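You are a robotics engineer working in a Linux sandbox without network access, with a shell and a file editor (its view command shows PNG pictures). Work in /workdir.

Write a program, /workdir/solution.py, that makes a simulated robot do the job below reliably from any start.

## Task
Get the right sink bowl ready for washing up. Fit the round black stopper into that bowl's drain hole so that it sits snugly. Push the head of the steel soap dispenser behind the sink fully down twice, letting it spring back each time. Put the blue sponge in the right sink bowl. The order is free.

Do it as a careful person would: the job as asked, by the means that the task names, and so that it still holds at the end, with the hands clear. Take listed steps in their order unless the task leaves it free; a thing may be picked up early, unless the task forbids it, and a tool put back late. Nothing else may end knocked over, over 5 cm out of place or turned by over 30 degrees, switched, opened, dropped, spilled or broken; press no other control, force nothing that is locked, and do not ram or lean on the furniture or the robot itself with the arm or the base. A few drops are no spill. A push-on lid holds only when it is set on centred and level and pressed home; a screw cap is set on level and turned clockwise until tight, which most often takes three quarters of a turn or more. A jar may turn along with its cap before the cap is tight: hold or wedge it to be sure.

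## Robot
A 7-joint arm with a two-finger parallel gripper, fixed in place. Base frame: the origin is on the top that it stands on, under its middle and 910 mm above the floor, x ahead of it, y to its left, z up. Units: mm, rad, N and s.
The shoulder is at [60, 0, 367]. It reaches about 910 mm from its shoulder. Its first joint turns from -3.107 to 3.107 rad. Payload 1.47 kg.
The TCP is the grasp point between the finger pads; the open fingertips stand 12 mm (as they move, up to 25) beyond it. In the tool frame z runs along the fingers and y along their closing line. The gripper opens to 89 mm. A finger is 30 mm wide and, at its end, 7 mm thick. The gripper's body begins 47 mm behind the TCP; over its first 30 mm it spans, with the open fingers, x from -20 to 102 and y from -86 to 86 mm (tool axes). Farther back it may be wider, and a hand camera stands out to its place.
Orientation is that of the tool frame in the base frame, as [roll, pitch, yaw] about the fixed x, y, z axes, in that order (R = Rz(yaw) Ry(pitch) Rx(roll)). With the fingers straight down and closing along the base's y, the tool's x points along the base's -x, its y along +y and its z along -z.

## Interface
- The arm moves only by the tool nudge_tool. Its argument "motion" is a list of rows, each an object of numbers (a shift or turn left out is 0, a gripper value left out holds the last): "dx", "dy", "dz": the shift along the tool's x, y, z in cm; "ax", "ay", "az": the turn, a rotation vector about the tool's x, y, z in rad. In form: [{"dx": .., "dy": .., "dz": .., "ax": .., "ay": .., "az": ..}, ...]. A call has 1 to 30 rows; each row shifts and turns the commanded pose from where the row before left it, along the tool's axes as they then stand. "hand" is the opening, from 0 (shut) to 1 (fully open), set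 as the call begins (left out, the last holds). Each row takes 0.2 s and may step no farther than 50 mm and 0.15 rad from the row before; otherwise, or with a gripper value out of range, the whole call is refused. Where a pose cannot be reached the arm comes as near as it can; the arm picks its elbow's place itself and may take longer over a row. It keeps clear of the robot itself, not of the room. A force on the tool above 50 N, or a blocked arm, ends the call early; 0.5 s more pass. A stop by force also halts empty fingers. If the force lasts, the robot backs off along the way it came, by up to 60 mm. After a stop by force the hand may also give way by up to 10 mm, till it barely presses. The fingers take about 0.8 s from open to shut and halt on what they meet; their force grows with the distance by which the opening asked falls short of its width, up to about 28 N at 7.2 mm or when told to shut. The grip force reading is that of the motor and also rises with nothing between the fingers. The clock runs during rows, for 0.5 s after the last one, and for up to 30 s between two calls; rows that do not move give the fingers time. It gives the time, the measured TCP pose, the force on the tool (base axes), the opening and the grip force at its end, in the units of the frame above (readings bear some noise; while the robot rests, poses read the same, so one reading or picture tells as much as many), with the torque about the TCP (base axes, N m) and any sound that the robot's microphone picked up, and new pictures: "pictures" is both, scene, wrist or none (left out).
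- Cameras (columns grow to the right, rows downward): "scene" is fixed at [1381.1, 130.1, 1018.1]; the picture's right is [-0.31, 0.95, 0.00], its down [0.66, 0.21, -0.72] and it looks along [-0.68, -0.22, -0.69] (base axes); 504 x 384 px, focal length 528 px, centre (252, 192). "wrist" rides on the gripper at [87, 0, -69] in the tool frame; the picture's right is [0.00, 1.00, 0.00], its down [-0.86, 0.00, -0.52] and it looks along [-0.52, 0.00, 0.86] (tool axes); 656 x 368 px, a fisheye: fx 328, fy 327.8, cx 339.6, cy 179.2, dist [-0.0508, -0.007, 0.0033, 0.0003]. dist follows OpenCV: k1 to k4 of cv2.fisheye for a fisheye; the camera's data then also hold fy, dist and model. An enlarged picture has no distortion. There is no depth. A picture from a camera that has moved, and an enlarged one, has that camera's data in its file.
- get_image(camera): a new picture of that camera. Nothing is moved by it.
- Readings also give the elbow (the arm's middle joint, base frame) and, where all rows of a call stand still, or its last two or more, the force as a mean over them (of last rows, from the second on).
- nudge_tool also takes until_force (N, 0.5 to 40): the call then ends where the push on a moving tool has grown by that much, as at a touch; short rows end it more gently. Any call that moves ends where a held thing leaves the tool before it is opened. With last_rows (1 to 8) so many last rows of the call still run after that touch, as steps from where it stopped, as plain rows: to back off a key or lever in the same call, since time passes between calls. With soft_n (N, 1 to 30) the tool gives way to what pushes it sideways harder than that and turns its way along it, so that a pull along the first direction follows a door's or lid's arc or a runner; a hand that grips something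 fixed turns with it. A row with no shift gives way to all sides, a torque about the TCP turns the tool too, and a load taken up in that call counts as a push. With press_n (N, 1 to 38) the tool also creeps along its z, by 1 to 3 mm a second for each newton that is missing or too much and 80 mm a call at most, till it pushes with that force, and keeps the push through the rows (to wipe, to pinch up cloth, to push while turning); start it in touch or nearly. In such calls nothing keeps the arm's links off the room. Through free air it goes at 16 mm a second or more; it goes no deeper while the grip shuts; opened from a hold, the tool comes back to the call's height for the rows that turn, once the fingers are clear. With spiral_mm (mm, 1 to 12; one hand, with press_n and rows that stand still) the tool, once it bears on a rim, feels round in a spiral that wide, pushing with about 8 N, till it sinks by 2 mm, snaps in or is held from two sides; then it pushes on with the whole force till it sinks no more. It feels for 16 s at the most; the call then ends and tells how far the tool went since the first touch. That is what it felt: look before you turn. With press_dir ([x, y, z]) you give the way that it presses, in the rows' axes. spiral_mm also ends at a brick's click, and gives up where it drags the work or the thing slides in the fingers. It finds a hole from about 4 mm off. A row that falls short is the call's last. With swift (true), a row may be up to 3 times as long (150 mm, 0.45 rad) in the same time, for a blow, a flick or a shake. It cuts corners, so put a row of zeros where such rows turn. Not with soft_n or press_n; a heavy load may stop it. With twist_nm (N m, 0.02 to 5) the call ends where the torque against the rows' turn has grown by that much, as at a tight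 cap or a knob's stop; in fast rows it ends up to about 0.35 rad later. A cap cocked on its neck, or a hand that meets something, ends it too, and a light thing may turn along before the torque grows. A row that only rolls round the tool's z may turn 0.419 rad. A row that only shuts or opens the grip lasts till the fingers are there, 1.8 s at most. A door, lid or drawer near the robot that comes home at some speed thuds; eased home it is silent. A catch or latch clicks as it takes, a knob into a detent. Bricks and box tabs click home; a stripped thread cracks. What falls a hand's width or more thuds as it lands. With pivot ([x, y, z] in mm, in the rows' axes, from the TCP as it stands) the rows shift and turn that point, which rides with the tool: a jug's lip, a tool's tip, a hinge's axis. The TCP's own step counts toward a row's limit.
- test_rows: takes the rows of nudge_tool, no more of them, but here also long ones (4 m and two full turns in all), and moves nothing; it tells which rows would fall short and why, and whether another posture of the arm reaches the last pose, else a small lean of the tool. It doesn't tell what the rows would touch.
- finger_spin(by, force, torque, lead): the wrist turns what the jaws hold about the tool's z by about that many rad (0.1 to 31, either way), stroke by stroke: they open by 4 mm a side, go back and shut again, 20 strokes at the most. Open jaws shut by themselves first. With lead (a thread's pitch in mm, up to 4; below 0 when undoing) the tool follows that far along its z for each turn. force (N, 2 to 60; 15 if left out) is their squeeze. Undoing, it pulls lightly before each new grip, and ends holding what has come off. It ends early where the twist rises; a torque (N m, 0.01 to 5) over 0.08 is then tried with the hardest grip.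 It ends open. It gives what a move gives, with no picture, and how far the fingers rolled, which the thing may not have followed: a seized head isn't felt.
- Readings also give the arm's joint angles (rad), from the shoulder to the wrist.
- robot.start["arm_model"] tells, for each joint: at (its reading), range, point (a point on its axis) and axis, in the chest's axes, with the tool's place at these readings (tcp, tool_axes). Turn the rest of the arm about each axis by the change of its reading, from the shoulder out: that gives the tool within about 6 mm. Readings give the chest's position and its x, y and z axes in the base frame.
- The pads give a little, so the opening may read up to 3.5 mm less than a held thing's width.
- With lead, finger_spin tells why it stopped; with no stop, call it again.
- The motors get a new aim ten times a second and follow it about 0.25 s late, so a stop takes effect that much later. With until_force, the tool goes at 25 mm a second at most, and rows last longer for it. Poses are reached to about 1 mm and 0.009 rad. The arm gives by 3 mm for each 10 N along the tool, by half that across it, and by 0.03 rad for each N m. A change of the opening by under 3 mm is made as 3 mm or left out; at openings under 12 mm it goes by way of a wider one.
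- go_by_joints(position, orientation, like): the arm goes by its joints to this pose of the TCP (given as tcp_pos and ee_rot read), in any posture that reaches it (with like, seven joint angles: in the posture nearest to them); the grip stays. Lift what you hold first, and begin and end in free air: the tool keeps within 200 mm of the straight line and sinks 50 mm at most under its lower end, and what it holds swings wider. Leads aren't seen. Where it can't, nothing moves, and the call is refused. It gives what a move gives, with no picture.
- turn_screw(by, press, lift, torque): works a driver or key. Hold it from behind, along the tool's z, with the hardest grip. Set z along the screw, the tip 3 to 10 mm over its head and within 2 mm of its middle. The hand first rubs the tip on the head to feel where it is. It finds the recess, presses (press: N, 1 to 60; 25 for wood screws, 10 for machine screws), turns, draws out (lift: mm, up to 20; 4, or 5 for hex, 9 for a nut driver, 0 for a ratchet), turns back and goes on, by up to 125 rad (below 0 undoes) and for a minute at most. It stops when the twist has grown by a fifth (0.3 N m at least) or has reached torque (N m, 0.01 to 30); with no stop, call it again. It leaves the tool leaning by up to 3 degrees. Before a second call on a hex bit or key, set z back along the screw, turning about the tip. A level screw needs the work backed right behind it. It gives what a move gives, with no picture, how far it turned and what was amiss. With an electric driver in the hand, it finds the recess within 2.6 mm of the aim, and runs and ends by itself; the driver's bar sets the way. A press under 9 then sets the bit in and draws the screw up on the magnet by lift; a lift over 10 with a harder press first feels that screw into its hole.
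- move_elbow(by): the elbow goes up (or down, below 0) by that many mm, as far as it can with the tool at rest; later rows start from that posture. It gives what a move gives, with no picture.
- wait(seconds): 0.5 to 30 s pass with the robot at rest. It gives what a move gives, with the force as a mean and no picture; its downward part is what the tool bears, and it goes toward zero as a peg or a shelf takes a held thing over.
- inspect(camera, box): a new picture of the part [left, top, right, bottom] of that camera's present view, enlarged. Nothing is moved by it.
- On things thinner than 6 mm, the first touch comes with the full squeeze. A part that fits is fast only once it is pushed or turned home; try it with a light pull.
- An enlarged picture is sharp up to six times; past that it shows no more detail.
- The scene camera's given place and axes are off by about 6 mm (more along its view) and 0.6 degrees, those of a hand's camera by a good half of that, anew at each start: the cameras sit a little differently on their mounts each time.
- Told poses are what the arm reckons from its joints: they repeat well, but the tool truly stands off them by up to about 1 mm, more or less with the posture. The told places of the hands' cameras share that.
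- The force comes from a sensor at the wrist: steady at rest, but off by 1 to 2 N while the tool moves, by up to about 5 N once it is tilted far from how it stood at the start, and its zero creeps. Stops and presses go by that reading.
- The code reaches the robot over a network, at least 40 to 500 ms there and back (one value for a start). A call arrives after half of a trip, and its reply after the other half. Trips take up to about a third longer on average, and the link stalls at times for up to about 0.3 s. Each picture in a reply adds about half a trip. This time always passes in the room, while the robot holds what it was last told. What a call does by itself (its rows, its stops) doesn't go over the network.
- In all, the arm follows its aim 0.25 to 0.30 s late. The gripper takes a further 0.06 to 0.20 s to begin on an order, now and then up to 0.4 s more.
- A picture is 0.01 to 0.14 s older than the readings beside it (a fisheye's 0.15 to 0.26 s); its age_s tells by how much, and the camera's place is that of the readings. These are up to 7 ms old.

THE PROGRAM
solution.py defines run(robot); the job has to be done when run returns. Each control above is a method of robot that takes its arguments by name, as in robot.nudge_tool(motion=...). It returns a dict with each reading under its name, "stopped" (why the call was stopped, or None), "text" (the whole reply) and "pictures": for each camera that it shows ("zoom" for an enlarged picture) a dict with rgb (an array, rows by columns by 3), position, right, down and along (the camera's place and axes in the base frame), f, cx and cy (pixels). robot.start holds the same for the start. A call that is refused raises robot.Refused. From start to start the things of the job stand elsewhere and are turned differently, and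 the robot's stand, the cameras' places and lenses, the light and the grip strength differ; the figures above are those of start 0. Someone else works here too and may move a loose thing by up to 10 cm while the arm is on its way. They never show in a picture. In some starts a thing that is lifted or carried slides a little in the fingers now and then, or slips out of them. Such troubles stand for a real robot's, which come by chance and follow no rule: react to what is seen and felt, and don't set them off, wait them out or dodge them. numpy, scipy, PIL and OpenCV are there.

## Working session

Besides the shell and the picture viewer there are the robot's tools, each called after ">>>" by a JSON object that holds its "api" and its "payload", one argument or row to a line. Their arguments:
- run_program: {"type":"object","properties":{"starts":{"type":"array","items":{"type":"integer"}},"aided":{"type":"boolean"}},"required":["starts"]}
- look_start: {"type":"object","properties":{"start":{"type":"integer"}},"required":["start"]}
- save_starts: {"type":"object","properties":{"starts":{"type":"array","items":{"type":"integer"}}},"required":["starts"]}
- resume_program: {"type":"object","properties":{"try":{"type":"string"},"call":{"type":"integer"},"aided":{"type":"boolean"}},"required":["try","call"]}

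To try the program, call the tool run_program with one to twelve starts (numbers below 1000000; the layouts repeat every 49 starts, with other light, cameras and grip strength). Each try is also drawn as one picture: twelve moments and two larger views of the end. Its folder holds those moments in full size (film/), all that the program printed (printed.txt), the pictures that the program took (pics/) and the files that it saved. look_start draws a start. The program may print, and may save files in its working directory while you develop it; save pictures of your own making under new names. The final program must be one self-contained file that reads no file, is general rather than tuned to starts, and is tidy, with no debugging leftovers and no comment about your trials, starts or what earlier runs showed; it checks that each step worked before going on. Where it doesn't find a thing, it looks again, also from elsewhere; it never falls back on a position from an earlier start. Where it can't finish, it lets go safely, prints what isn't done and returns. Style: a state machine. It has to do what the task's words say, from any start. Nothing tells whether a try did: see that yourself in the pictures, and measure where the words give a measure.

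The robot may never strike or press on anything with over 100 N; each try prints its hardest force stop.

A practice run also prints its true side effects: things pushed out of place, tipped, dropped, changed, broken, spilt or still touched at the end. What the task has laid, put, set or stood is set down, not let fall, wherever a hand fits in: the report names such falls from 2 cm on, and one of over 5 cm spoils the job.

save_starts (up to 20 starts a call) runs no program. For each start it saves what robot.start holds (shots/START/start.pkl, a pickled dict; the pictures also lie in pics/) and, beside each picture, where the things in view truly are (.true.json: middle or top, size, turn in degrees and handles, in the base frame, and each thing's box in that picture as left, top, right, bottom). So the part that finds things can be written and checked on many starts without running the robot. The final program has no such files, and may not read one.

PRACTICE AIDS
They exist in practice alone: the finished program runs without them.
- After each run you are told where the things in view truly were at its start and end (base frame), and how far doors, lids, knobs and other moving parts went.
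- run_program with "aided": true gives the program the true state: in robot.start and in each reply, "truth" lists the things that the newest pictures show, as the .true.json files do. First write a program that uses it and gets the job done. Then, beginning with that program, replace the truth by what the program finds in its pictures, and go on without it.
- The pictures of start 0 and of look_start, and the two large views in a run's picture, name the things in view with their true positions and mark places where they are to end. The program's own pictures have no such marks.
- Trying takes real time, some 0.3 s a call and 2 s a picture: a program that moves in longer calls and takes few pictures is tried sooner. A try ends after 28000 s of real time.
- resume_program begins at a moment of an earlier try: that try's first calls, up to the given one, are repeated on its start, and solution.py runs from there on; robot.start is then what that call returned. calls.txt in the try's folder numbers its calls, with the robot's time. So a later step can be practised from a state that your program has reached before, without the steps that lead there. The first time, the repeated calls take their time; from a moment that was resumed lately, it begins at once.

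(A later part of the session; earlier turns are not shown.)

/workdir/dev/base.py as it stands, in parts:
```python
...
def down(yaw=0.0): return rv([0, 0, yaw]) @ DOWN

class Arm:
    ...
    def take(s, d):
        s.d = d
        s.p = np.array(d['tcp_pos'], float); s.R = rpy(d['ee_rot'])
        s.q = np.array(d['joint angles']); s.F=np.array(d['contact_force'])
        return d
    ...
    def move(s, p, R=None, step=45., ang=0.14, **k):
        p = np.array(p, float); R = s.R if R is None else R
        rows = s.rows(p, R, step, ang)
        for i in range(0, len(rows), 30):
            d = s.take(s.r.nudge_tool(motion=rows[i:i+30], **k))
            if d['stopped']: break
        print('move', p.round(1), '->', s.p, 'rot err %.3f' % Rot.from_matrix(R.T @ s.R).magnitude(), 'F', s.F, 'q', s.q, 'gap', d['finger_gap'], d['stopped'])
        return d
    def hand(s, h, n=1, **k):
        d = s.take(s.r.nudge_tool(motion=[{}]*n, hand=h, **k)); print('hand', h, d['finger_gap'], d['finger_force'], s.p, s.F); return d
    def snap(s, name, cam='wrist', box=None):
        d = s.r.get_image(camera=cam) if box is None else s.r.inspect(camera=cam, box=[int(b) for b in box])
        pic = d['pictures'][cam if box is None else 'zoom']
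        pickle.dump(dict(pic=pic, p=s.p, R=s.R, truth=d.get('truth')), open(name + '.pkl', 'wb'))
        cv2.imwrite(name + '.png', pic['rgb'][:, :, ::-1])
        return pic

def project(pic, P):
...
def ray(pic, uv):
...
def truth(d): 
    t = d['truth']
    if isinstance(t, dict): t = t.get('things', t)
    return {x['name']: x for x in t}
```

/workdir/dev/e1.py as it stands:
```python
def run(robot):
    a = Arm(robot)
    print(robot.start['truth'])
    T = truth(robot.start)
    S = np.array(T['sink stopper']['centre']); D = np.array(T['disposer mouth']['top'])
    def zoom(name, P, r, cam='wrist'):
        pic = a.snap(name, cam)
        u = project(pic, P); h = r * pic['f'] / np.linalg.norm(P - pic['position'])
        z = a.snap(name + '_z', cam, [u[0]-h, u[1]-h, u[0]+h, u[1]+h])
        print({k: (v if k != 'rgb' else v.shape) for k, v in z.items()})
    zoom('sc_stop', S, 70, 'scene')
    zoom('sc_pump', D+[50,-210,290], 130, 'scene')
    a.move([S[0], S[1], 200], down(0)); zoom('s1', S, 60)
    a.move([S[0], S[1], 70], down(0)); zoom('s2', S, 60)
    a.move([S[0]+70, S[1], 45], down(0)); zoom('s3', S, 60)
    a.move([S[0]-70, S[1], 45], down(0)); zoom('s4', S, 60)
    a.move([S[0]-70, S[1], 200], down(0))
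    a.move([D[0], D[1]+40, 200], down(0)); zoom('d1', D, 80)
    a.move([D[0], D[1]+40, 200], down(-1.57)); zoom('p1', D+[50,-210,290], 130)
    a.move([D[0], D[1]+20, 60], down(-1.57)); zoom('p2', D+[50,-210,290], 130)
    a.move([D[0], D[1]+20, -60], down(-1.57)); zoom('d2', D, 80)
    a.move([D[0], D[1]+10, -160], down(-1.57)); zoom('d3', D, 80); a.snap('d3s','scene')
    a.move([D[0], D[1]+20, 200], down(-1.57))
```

>>> {"api": "run_program", "payload": {
  "starts": [6],
  "aided": true
}}

```text
start 6: the program crashed; ended at 10 s after 13 calls; force stops 0; side effects: none; picture: runs/005_start6/film.png
truly, at the start (base frame, mm): sink stopper middle [563.0, 54.0, 9.0], turned -63.0 degrees; disposer mouth top [521.0, -202.0, -238.0], turned -180.0 degrees; soap pump middle [535.0, -420.0, 81.0], slid to -0.0 (shut 0.0, open 14.0); scrub sponge middle [631.0, -392.0, 10.0]; right sink bowl top [527.0, -175.0, -224.0], turned -180.0 degrees
truly, at the end (base frame, mm): sink stopper middle [563.0, 54.0, 9.0], turned -63.0 degrees; disposer mouth top [521.0, -202.0, -238.0], turned -180.0 degrees; soap pump middle [535.0, -420.0, 81.0], slid to -0.0 (shut 0.0, open 14.0); scrub sponge middle [631.0, -392.0, 10.0]; right sink bowl top [527.0, -175.0, -224.0], turned -180.0 degrees; white bowl middle [865.0, -87.0, -187.0], turned -180.0 degrees; strainer basket middle [832.0, -179.0, -212.0], turned 180.0 degrees; tap lever middle [723.0, -366.0, 122.0], turned to 0.0 degrees (shut 0.0, open 30.0); tap heat knob middle [723.0, -374.0, 50.0], turned to 0.0 degrees (shut 0.0, open 60.0)
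truly, parts that move: soap pump slides from 0 (shut) to 14 (open) mm: -0 at the start, -0 to -0 on the way, -0 at the end; tap spout turns from -50 (shut) to 50 (open) degrees: 0 at the start, 0 to 0 on the way, 0 at the end; tap lever turns from 0 (shut) to 30 (open) degrees: 0 at the start, 0 to 0 on the way, 0 at the end; tap heat knob turns from 0 (shut) to 60 (open) degrees: 0 at the start, 0 to 0 on the way, 0 at the end
.0, -224.0], 'size': [257.0, 267.0], 'yaw': -180.0}]
{'position': array([637.7, 451.9, 778.4]), 'right': array([-0.9342,  0.3567,  0.    ]), 'down': array([ 0.2457,  0.6435, -0.7249]), 'along': array([-0.2586, -0.6773, -0.6888]), 'f': 2387.3, 'cx': 464.2, 'cy': -633.3, 'age_s': 0.101, 'rgb': (384, 504, 3)}
{'position': array([637.7, 451.9, 778.4]), 'right': array([-0.9342,  0.3567,  0.    ]), 'down': array([ 0.2457,  0.6435, -0.7249]), 'along': array([-0.2586, -0.6773, -0.6888]), 'f': 1659.5, 'cx': 624.3, 'cy': 262.2, 'age_s': 0.101, 'rgb': (384, 504, 3)}
move [563.  54. 200.] -> [564.   53.5 200.4] rot err 0.006 F [0.3 0.  0.1] q [ 2.236 -0.592 -2.025  2.023 -0.661  0.953 -2.583] gap 88.8 None
{'position': array([477.4,  52.1, 270. ]), 'right': array([-3.9e-03,  1.0e+00,  7.0e-04]), 'down': array([0.8568, 0.0029, 0.5157]), 'along': array([ 0.5157,  0.0027, -0.8568]), 'f': 1355.8, 'cx': 323.6, 'cy': 664.9, 'age_s': 0.212, 'rgb': (656, 656, 3)}
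move [563.  54.  70.] -> [563.4  54.5  69.7] rot err 0.006 F [0.1 0.  0.3] q [ 2.45  -0.817 -2.325  2.023 -0.932  0.726 -2.41 ] gap 88.8 None
{'position': array([476.3,  53.8, 139.4]), 'right': array([ 4.7e-03,  1.0e+00, -7.0e-04]), 'down': array([ 0.8546, -0.0037,  0.5193]), 'along': array([ 0.5192, -0.003 , -0.8546]), 'f': 745.3, 'cx': 325.2, 'cy': 290.1, 'age_s': 0.207, 'rgb': (656, 656, 3)}
move [633.  54.  45.] -> [632.7  53.6  44.4] rot err 0.002 F [0.1 0.1 0. ] q [ 2.585 -1.016 -2.381  1.7   -0.923  0.827 -2.505] gap 88.8 None
Traceback (most recent call last):
  File "solution.py", line 87, in run
    a.move([S[0]+70, S[1], 45], down(0)); zoom('s3', S, 60)
                                          ~~~~^^^^^^^^^^^^^
  File "solution.py", line 81, in zoom
    z = a.snap(name + '_z', cam, [u[0]-h, u[1]-h, u[0]+h, u[1]+h])
  File "solution.py", line 37, in snap
    d = s.r.get_image(camera=cam) if box is None else s.r.inspect(camera=cam, box=[int(b) for b in box])
                                                      ~~~~~~~~~~~^^^^^^^^^^^^^^^^^^^^^^^^^^^^^^^^^^^^^^^
Refused: -131 is not a number from 0 to 368
```

```bash
cd /workdir; ls runs/005_start6 runs/005_start6/*/; cat runs/005_start6/calls.txt | cut -c1-200; python3 - <<'E'
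import re
s=open('dev/e1.py').read()
s=s.replace("z = a.snap(name + '_z', cam, [u[0]-h, u[1]-h, u[0]+h, u[1]+h])\n        print({k: (v if k != 'rgb' else v.shape) for k, v in z.items()})","H,W=pic['rgb'].shape[:2]; z = a.snap(name + '_z', cam, [max(0,u[0]-h), max(0,u[1]-h), min(W,u[0]+h), min(H,u[1]+h)])")
s=s.replace("S[0]+70, S[1], 45","S[0]+70, S[1], 90").replace("    print(robot.start['truth'])\n","")
open('dev/e1.py','w').write(s)
E
cat dev/base.py dev/e1.py > solution.py
```

```text
runs/005_start6:
calls.txt
film
film.png
pics
printed.txt
s1.pkl
s1.png
s1_z.pkl
s1_z.png
s2.pkl
s2.png
s2_z.pkl
s2_z.png
s3.pkl
s3.png
sc_pump.pkl
sc_pump.png
sc_pump_z.pkl
sc_pump_z.png
sc_stop.pkl
sc_stop.png
sc_stop_z.pkl
sc_stop_z.png
solution.py

runs/005_start6/film/:
00_0s.png
01_0s.png
02_0s.png
03_0s.png
04_0s.png
05_1s.png
06_1s.png
07_6s.png
08_6s.png
09_6s.png
10_10s.png
11_10s.png

runs/005_start6/pics/:
000_scene.json
000_scene.png
000_wrist.json
000_wrist.png
001_scene.json
001_scene.png
002_zoom.json
002_zoom.png
003_scene.json
003_scene.png
004_zoom.json
004_zoom.png
006_wrist.json
006_wrist.png
007_zoom.json
007_zoom.png
010_wrist.json
010_wrist.png
011_zoom.json
011_zoom.png
013_wrist.json
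013_wrist.png
1 0.2 s get_image
2 0.6 s inspect
3 1.1 s get_image
4 1.6 s inspect
5 3.8 s nudge_tool
6 4.1 s get_image
7 4.6 s inspect
8 6.2 s nudge_tool
9 6.5 s get_image
10 7.1 s inspect
11 8.7 s nudge_tool
12 9.0 s get_image
```

>>> {"api": "run_program", "payload": {
  "starts": [6],
  "aided": true
}}

```text
start 6: the program ran to its end; ended at 32 s after 34 calls; force stops 0; side effects: none; picture: runs/006_start6/film.png
truly, at the start (base frame, mm): sink stopper middle [563.0, 54.0, 9.0], turned -63.0 degrees; disposer mouth top [521.0, -202.0, -238.0], turned -180.0 degrees; soap pump middle [535.0, -420.0, 81.0], slid to -0.0 (shut 0.0, open 14.0); scrub sponge middle [631.0, -392.0, 10.0]; right sink bowl top [527.0, -175.0, -224.0], turned -180.0 degrees
truly, at the end (base frame, mm): sink stopper middle [563.0, 54.0, 9.0], turned -63.0 degrees; disposer mouth top [521.0, -202.0, -238.0], turned -180.0 degrees; soap pump middle [535.0, -420.0, 81.0], slid to -0.0 (shut 0.0, open 14.0); scrub sponge middle [631.0, -392.0, 10.0]; right sink bowl top [527.0, -175.0, -224.0], turned -180.0 degrees; tap spout middle [723.0, -332.0, 315.0], turned to 0.0 degrees (shut -50.0, open 50.0); tap lever middle [723.0, -366.0, 122.0], turned to 0.0 degrees (shut 0.0, open 30.0); soap pump collar middle [519.0, -426.0, 49.0], turned to 0.0 degrees (shut 0.0, open 70.0); tap heat knob middle [723.0, -374.0, 50.0], turned to 0.0 degrees (shut 0.0, open 60.0); soap dish middle [393.0, -412.0, 10.0], turned -180.0 degrees; round trivet middle [227.0, -188.0, 3.0], turned -180.0 degrees; disposer button middle [175.0, -380.0, 13.0], slid to -0.0 (shut 0.0, open 6.0)
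truly, parts that move: soap pump slides from 0 (shut) to 14 (open) mm: -0 at the start, -0 to -0 on the way, -0 at the end; tap spout turns from -50 (shut) to 50 (open) degrees: 0 at the start, 0 to 0 on the way, 0 at the end; tap lever turns from 0 (shut) to 30 (open) degrees: 0 at the start, 0 to 0 on the way, 0 at the end; tap heat knob turns from 0 (shut) to 60 (open) degrees: 0 at the start, 0 to 0 on the way, 0 at the end; soap pump collar turns from 0 (shut) to 70 (open) degrees: 0 at the start, 0 to 0 on the way, 0 at the end; disposer button slides from 0 (shut) to 6 (open) mm: -0 at the start, -0 to -0 on the way, -0 at the end; disposer plate turns from 0 (shut) to 360 (open) degrees: 0 at the start, 0 to 0 on the way, 0 at the end; right sink cupboard door turns from 0 (shut) to 100 (open) degrees: 0 at the start, 0 to 0 on the way, 0 at the end
move [563.  54. 200.] -> [564.   53.5 200.4] rot err 0.006 F [0.3 0.  0.1] q [ 2.236 -0.592 -2.025  2.023 -0.661  0.953 -2.583] gap 88.8 None
move [563.  54.  70.] -> [563.4  54.5  69.7] rot err 0.006 F [0.1 0.  0.3] q [ 2.45  -0.817 -2.325  2.023 -0.932  0.726 -2.41 ] gap 88.8 None
move [633.  54.  90.] -> [631.9  53.4  89.4] rot err 0.005 F [ 0.3  0.2 -0.1] q [ 2.541 -0.929 -2.316  1.733 -0.86   0.887 -2.527] gap 88.8 None
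move [493.  54.  45.] -> [493.7  53.6  45.9] rot err 0.006 F [ 0.1 -0.1  0.1] q [ 2.4   -0.731 -2.368  2.26  -1.054  0.565 -2.283] gap 88.8 None
move [493.  54. 200.] -> [492.6  54.2 198.5] rot err 0.007 F [0.1 0.1 0. ] q [ 1.925 -0.415 -1.775  2.316 -0.572  0.82  -2.601] gap 88.8 None
move [ 521. -162.  200.] -> [ 520.9 -162.9  200.5] rot err 0.008 F [0.1 0.3 0.1] q [ 1.656 -0.654 -1.88   2.084 -0.761  0.991 -2.95 ] gap 88.8 None
move [ 521. -162.  200.] -> [ 521.6 -161.5  201.3] rot err 0.008 F [0.3 0.  0.4] q [ 1.85  -0.417 -2.135  2.122 -0.485  0.843 -1.559] gap 88.8 None
move [ 521. -182.   60.] -> [ 519.2 -181.4   58.9] rot err 0.006 F [-0.2  0.2 -0.1] q [ 2.073 -0.742 -2.466  2.073 -0.824  0.62  -1.382] gap 88.8 None
move [ 521. -182.  -60.] -> [ 521.8 -182.4  -59.9] rot err 0.005 F [ 0.   0.2 -0.1] q [ 2.239 -1.037 -2.684  1.902 -1.014  0.457 -1.264] gap 88.8 None
move [ 521. -192. -160.] -> [ 521.3 -192.3 -160.1] rot err 0.005 F [0.  0.1 0. ] q [ 2.334 -1.318 -2.808  1.656 -1.084  0.367 -1.237] gap 88.8 None
move [ 521. -182.  200.] -> [ 521.9 -181.9  200.7] rot err 0.003 F [0.1 0.2 0.1] q [ 1.84  -0.445 -2.154  2.089 -0.496  0.859 -1.595] gap 88.8 None
```

```bash
cd /workdir; cat > dev/mont.py <<'E'
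import sys
from PIL import Image, ImageDraw
out,cols,w=sys.argv[1],int(sys.argv[2]),int(sys.argv[3]); fs=sys.argv[4:]
ims=[Image.open(f).convert('RGB') for f in fs]
ims=[i.resize((w,int(i.height*w/i.width)),Image.LANCZOS) for i in ims]
h=max(i.height for i in ims); rows=-(-len(ims)//cols)
M=Image.new('RGB',(w*cols,h*rows))
for k,i in enumerate(ims):
    ImageDraw.Draw(i).text((3,3),'/'.join(fs[k].split('/')[-2:]),fill=(255,255,0)); M.paste(i,(w*(k%cols),h*(k//cols)))
M.save(out)
E
cd runs/006_start6; python3 ../../dev/mont.py /tmp/a.png 3 600 sc_stop_z.png s1_z.png s2_z.png s3_z.png s4_z.png d3_z.png;  python3 ../../dev/mont.py /tmp/b.png 3 600 sc_pump_z.png p1_z.png p2_z.png d1_z.png d2_z.png d3s.png
```

```text
(no output)
```

View /tmp/a.png

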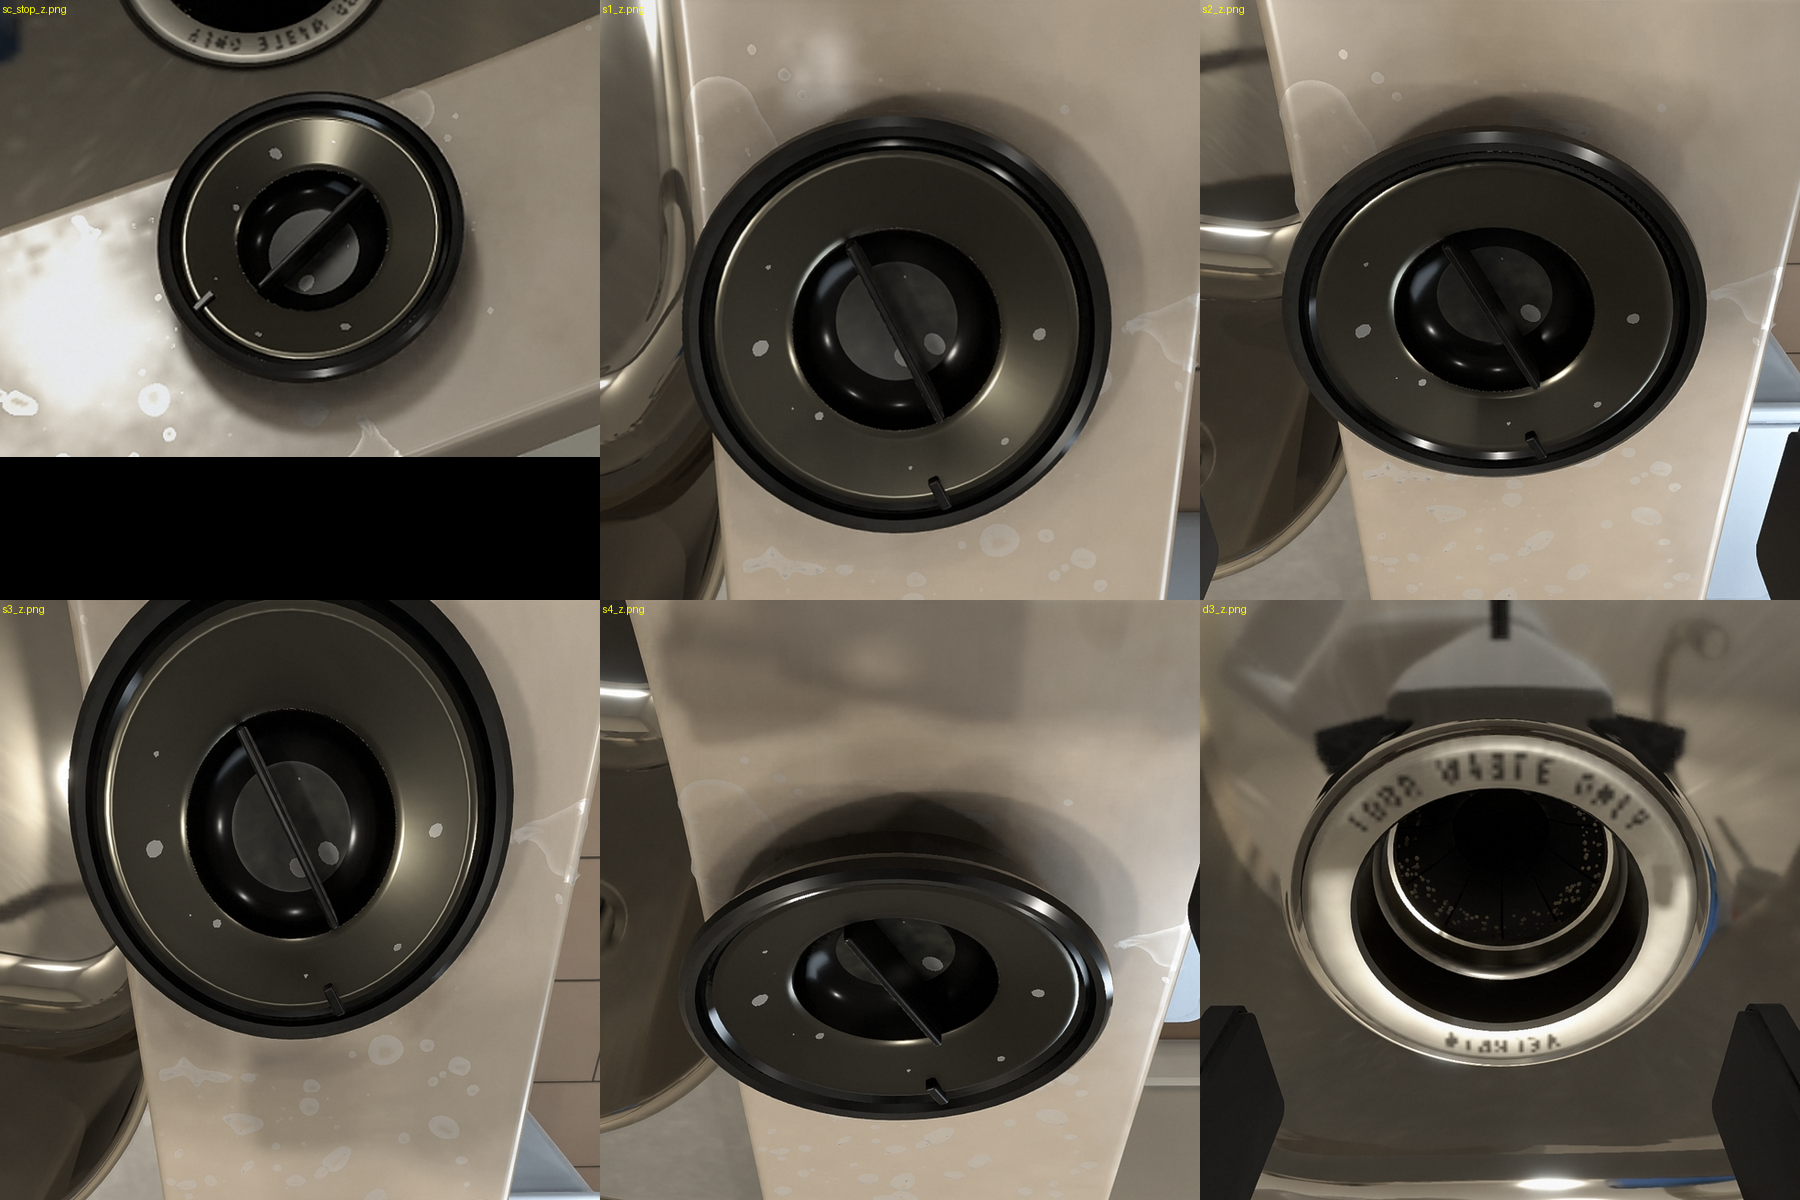

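View /tmp/b.png

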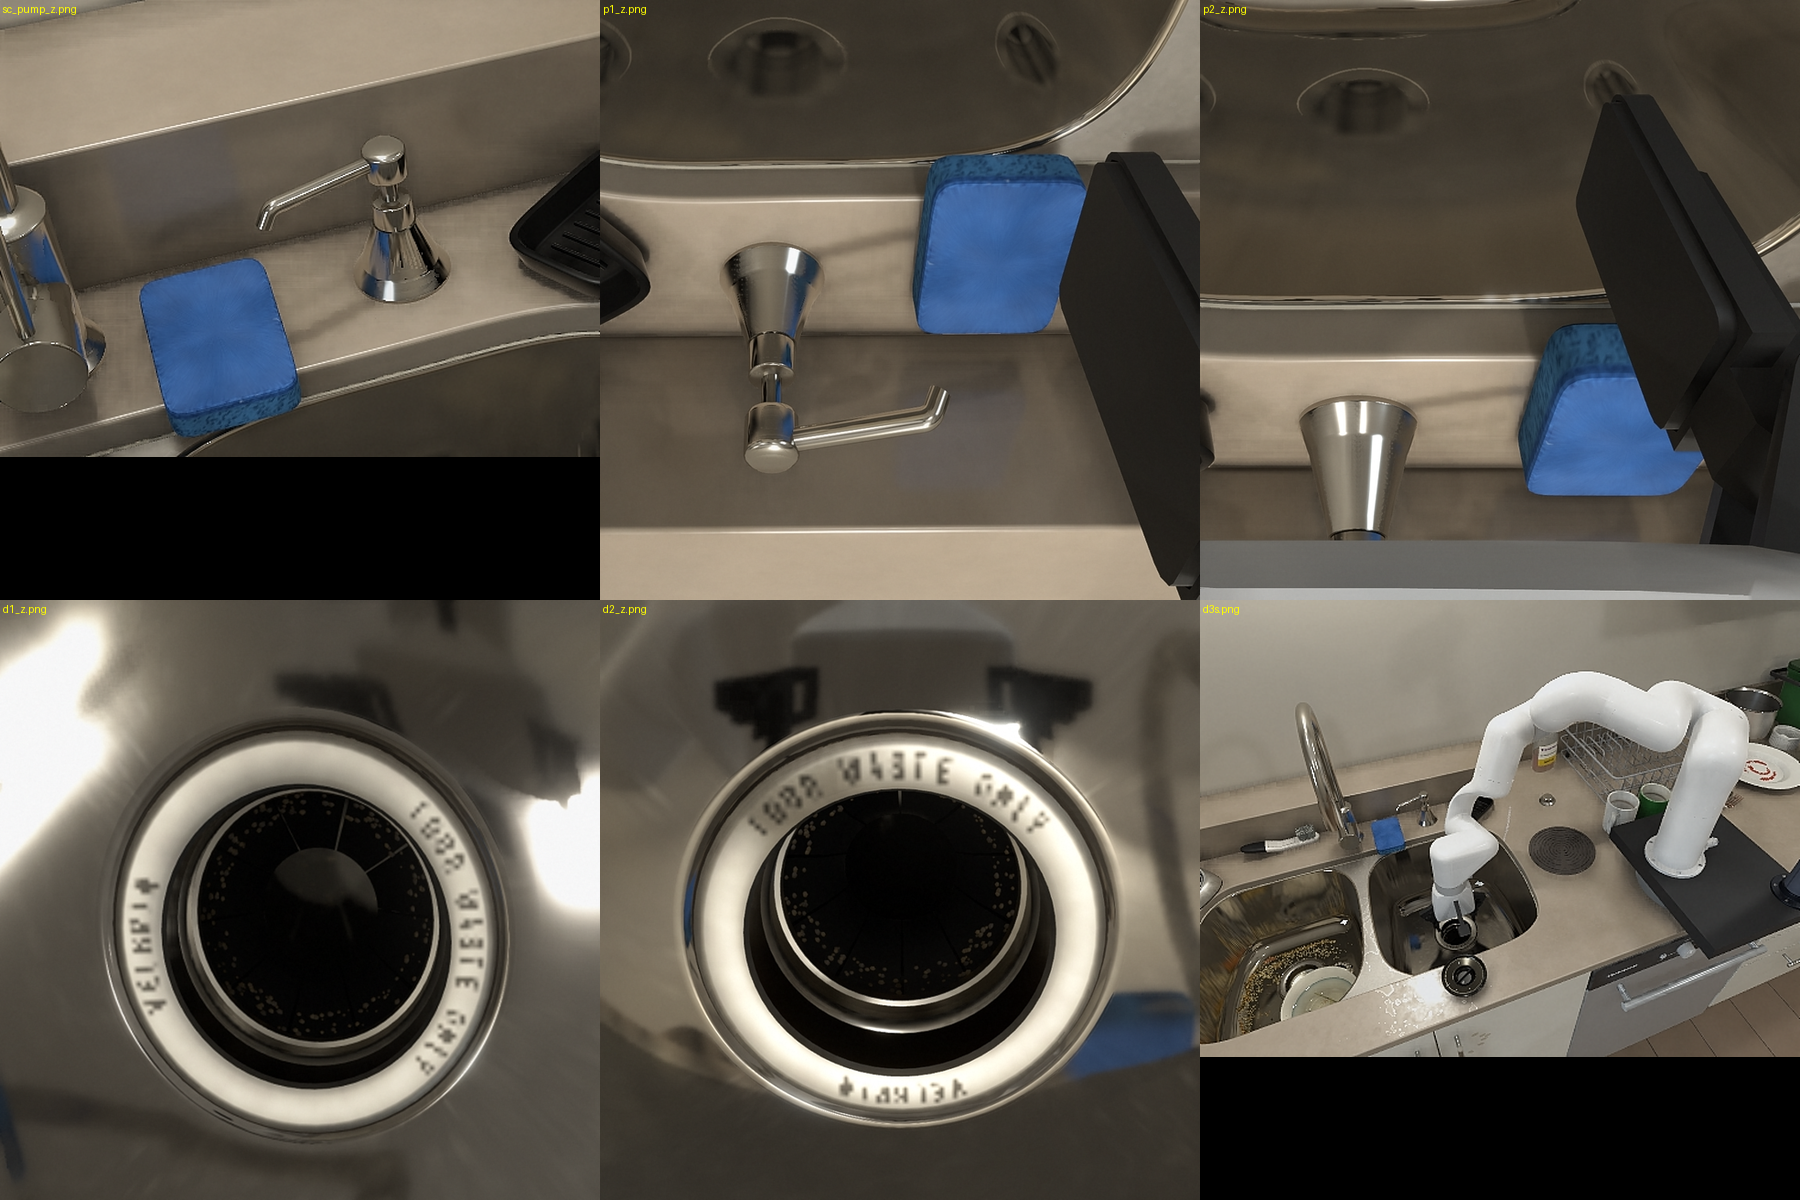

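```bash
cd /workdir; cat > dev/an.py <<'E'
import sys; sys.path.insert(0,'/workdir/dev')
from base import *
def L(f): return pickle.load(open(f,'rb'))['pic']
def rect(pic,c,z,half,res,gamma=1.0,grid=10):
    n=int(2*half/res); g=(np.arange(n)-(n-1)/2)*res
    X,Y=np.meshgrid(c[0]+g,c[1]-g)
    uv=project(pic,np.stack([X,Y,np.full_like(X,z)],-1)).astype(np.float32)
    im=cv2.remap(pic['rgb'],uv[...,0]-0.5,uv[...,1]-0.5,cv2.INTER_LINEAR)
    im=(255*(im/255.)**gamma).astype(np.uint8)
    if grid:
        for v in np.arange(-(half//grid)*grid,half,grid):
            k=int(round(v/res+(n-1)/2))
            if 0<=k<n:
                im[k,::6]=(255,255,0) if v else (255,0,0); im[::6,k]=(255,255,0) if v else (255,0,0)
    return im
def save(f,ims,cols):
    while len(ims)%cols: ims.append(np.zeros_like(ims[0]))
    cv2.imwrite(f,np.vstack([np.hstack(ims[i:i+cols]) for i in range(0,len(ims),cols)])[:,:,::-1])
def tri(obs):
    A=np.zeros((3,3));b=np.zeros(3)
    for pic,uv in obs:
        d=ray(pic,uv);M=np.eye(3)-np.outer(d,d);A+=M;b+=M@pic['position']
    P=np.linalg.solve(A,b); return P.round(1),[np.round(np.linalg.norm(project(p,P)-uv),1) for p,uv in obs]
E
cd runs/006_start6; python3 - <<'E'
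import sys; sys.path.insert(0,'/workdir/dev')
from an import *
ims=[rect(L(f+'_z.pkl'),[563,54],16,50,0.16,0.55) for f in('s1','s2','s3','s4')]
save('/tmp/a.png',ims,2)
k=656/600
P={n:L(n+'_z.pkl') for n in('s1','s2','s3','s4')}
print({n:P[n]['rgb'].shape for n in P})
E
```

```text
{'s1': (656, 656, 3), 's2': (656, 656, 3), 's3': (656, 656, 3), 's4': (656, 656, 3)}
```

View /tmp/a.png

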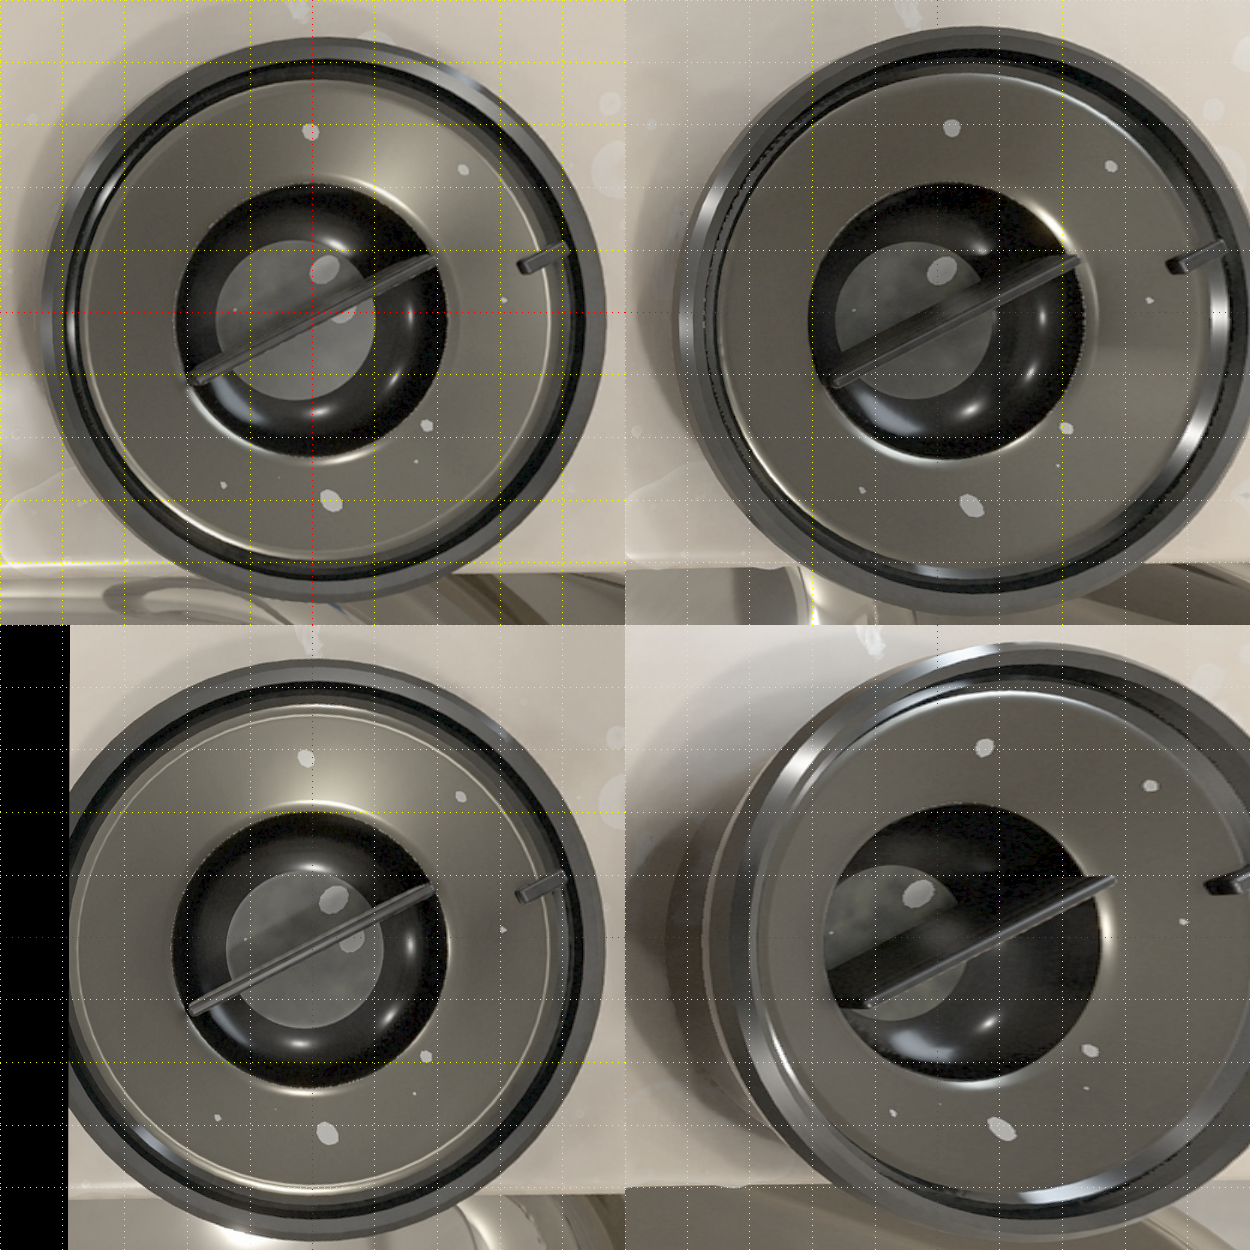

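```bash
cd /workdir; cat >> dev/base.py <<'E'

def touch(a, dist=30, f=3, step=1.0, dirn=(0,0,-1), tag='', **k):
    n = int(np.ceil(dist/step))
    rows = a.rows(a.p + np.array(dirn)*dist, a.R, step=max(step, dist/30+1e-6))
    d = a.take(a.r.nudge_tool(motion=rows, until_force=f, **k))
    print('touch', tag, a.p, 'F', a.F, 'M', d['moment'], 'gap', d['finger_gap'], d['finger_force'], d['stopped'], 't', d['clock'])
    return d
E
cat > dev/e2.py <<'E'
def run(robot):
    a = Arm(robot)
    T = truth(robot.start)
    S = np.array(T['sink stopper']['centre']); D = np.array(T['disposer mouth']['top'])
    yaw = np.radians(T['sink stopper']['yaw'] + 90); yaw = (yaw + np.pi/2) % np.pi - np.pi/2
    R = down(yaw)
    C = np.array([S[0]-140, S[1], 0])
    for h in (1, 0.7, 0.12, 0):
        a.move(C+[0,0,40], R, hand=h); a.hand(h, 3); d=touch(a, 30, tag='counter %.2f' % h); print(d['text'])
    a.move(C+[0,0,70], R)
    ex = np.array([np.cos(yaw), np.sin(yaw), 0]); ey = np.array([-np.sin(yaw), np.cos(yaw), 0])
    S0 = np.array([S[0], S[1], 0])
    for off in (0*ex, 12*ey, 28*ey):
        a.move(S0+off+[0,0,62], R); touch(a, 30, f=2, tag='stopper %s' % off.round(0)); a.move(S0+off+[0,0,62], R)
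    a.move(S0+[0,0,62], R); a.hand(0.12, 3); a.move(S0+[0,0,58], R); a.snap('pre')
    touch(a, 30, f=3, tag='straddle'); a.snap('in'); a.snap('in_z', box=[230,180,450,368])
    d = a.hand(0, 4); print(d['text'])
    a.move(a.p+[0,0,30], R, step=5); d = a.take(robot.wait(seconds=1)); print(d['text'])
    a.snap('held'); a.snap('held_s','scene'); print(truth(robot.get_image(camera='wrist'))['sink stopper'])
    a.move([D[0], D[1], 90], down(0), step=25); 
    a.move([D[0], D[1], -160], down(0), step=25); 
    a.move([D[0], D[1], -170], down(0), step=25); 
    a.snap('over'); print(truth(robot.get_image(camera='wrist'))['sink stopper'])
    for f in (3, 5, 5, 5, 5, 5):
        d = touch(a, 45 if f == 3 else 15, f=f, step=0.5, tag='drain'); print(d['text'][-300:]); print(truth(robot.get_image(camera='wrist'))['sink stopper'])
    a.hand(0.12, 3)
    a.move(a.p+[0,0,60], a.R, step=10); a.snap('end'); a.snap('end_z', box=[190,30,490,330]); print(truth(robot.get_image(camera='wrist')))
    a.move(a.p+[0,0,300], a.R)
E
cat dev/base.py dev/e2.py > solution.py
```

```text
(no output)
```

>>> {"api": "run_program", "payload": {
  "starts": [6],
  "aided": true
}}

```text
start 6: the program ran to its end; ended at 114 s after 58 calls; force stops 0; side effects: none; picture: runs/007_start6/film.png
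truly, at the start (base frame, mm): sink stopper middle [563.0, 54.0, 9.0], turned -63.0 degrees; disposer mouth top [521.0, -202.0, -238.0], turned -180.0 degrees; soap pump middle [535.0, -420.0, 81.0], slid to -0.0 (shut 0.0, open 14.0); scrub sponge middle [631.0, -392.0, 10.0]; right sink bowl top [527.0, -175.0, -224.0], turned -180.0 degrees
truly, at the end (base frame, mm): sink stopper middle [520.0, -202.0, -228.0], turned -90.0 degrees; disposer mouth top [521.0, -202.0, -238.0], turned -180.0 degrees; soap pump middle [535.0, -420.0, 81.0], slid to -0.0 (shut 0.0, open 14.0); scrub sponge middle [631.0, -392.0, 10.0]; right sink bowl top [527.0, -175.0, -224.0], turned -180.0 degrees; soap pump collar middle [519.0, -426.0, 49.0], turned to 0.0 degrees (shut 0.0, open 70.0); tap lever middle [723.0, -366.0, 122.0], turned to 0.0 degrees (shut 0.0, open 30.0); soap dish middle [393.0, -412.0, 10.0], turned -180.0 degrees; tap heat knob middle [723.0, -374.0, 50.0], turned to 0.0 degrees (shut 0.0, open 60.0); tap spout middle [723.0, -332.0, 315.0], turned to 0.0 degrees (shut -50.0, open 50.0); round trivet middle [227.0, -188.0, 3.0], turned -180.0 degrees; disposer button middle [175.0, -380.0, 13.0], slid to -0.0 (shut 0.0, open 6.0)
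truly, parts that move: soap pump slides from 0 (shut) to 14 (open) mm: -0 at the start, -0 to -0 on the way, -0 at the end; dishwasher program dial turns from 0 (shut) to 240 (open) degrees: 0 at the start, 0 to 0 on the way, 0 at the end; right sink cupboard door turns from 0 (shut) to 100 (open) degrees: 0 at the start, 0 to 0 on the way, 0 at the end; soap pump collar turns from 0 (shut) to 70 (open) degrees: 0 at the start, 0 to 0 on the way, 0 at the end; tap lever turns from 0 (shut) to 30 (open) degrees: 0 at the start, 0 to 0 on the way, 0 at the end; tap heat knob turns from 0 (shut) to 60 (open) degrees: 0 at the start, 0 to 0 on the way, 0 at the end; tap spout turns from -50 (shut) to 50 (open) degrees: 0 at the start, 0 to 0 on the way, 0 at the end; disposer button slides from 0 (shut) to 6 (open) mm: -0 at the start, -0 to -0 on the way, -0 at the end
outh', 'top': [521.0, -202.0, -238.0], 'size': [86.0, 86.0], 'yaw': -180.0}, 'soap pump': {'name': 'soap pump', 'centre': [535.0, -420.0, 81.0], 'handles': [[519.0, -426.0, 94.0]], 'moves': 'slides', 'axis': [0.0, 0.0, -1.0], 'now': -0.0, 'shut_open': [0.0, 14.0]}, 'scrub sponge': {'name': 'scrub sponge', 'centre': [631.0, -392.0, 10.0], 'corners': [[599.0, -445.0, 13.0], [663.0, -444.0, 13.0], [663.0, -338.0, 13.0], [599.0, -338.0, 18.0]], 'top_z': 20.0}, 'right sink bowl': {'name': 'right sink bowl', 'top': [527.0, -175.0, -224.0], 'size': [257.0, 267.0], 'yaw': -180.0}, 'soap dish': {'name': 'soap dish', 'centre': [393.0, -412.0, 10.0], 'size': [128.0, 119.0, 20.0], 'yaw': -180.0, 'tilt': 0, 'foot_top_z': [0.0, 20.0]}, 'soap pump collar': {'name': 'soap pump collar', 'centre': [519.0, -426.0, 49.0], 'handles': [[519.0, -426.0, 49.0]], 'moves': 'turns', 'axis': [0.0, 0.0, 1.0], 'pivot': [519.0, -426.0, 0.0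], 'now': 0.0, 'shut_open': [0.0, 70.0]}, 'strainer basket': {'name': 'strainer basket', 'centre': [832.0, -179.0, -212.0], 'size': [73.0, 73.0, 24.0], 'yaw': 180.0, 'tilt': 179, 'foot_top_z': [-224.0, -199.0]}, 'round trivet': {'name': 'round trivet', 'centre': [227.0, -188.0, 3.0], 'size': [170.0, 170.0, 6.0], 'yaw': -180.0, 'tilt': 0, 'foot_top_z': [0.0, 6.0]}, 'tap heat knob': {'name': 'tap heat knob', 'centre': [723.0, -374.0, 50.0], 'handles': [[723.0, -365.0, 50.0]], 'moves': 'turns', 'axis': [0.0, -1.0, 0.0], 'pivot': [723.0, -373.0, 50.0], 'now': 0.0, 'shut_open': [0.0, 60.0]}, 'white bowl': {'name': 'white bowl', 'centre': [865.0, -87.0, -187.0], 'size': [171.0, 168.0, 74.0], 'yaw': -180.0, 'tilt': 0, 'foot_top_z': [-224.0, -150.0]}, 'tap lever': {'name': 'tap lever', 'centre': [723.0, -366.0, 122.0], 'handles': [[723.0, -366.0, 149.0]], 'moves': 'turns', 'axis': [-1.0, 0.0, 0.0], 'pivot': [723.0, -366.0, 61.0], 'now': 0.0, 'shut_open': [0.0, 30.0]}, 'right sink cupboard door': {'name': 'right sink cupboard door', 'centre': [469.0, 89.0, -415.0], 'handles': [[604.0, 132.0, -215.0]], 'moves': 'turns', 'axis': [0.0, 0.0, 1.0], 'pivot': [294.0, 97.0, -910.0], 'now': 0.0, 'shut_open': [0.0, 100.0]}, 'disposer button': {'name': 'disposer button', 'centre': [175.0, -380.0, 13.0], 'handles': [[175.0, -380.0, 18.0]], 'moves': 'slides', 'axis': [0.0, 0.0, -1.0], 'now': -0.0, 'shut_open': [0.0, 6.0]}}
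move [ 520.  -200.9  157. ] -> [ 519.1 -201.5  157.8] rot err 0.002 F [-0.1  0.3 -0.2] q [ 1.714 -0.716 -2.035  2.054 -0.84   0.918 -2.986] gap 10.8 None
```

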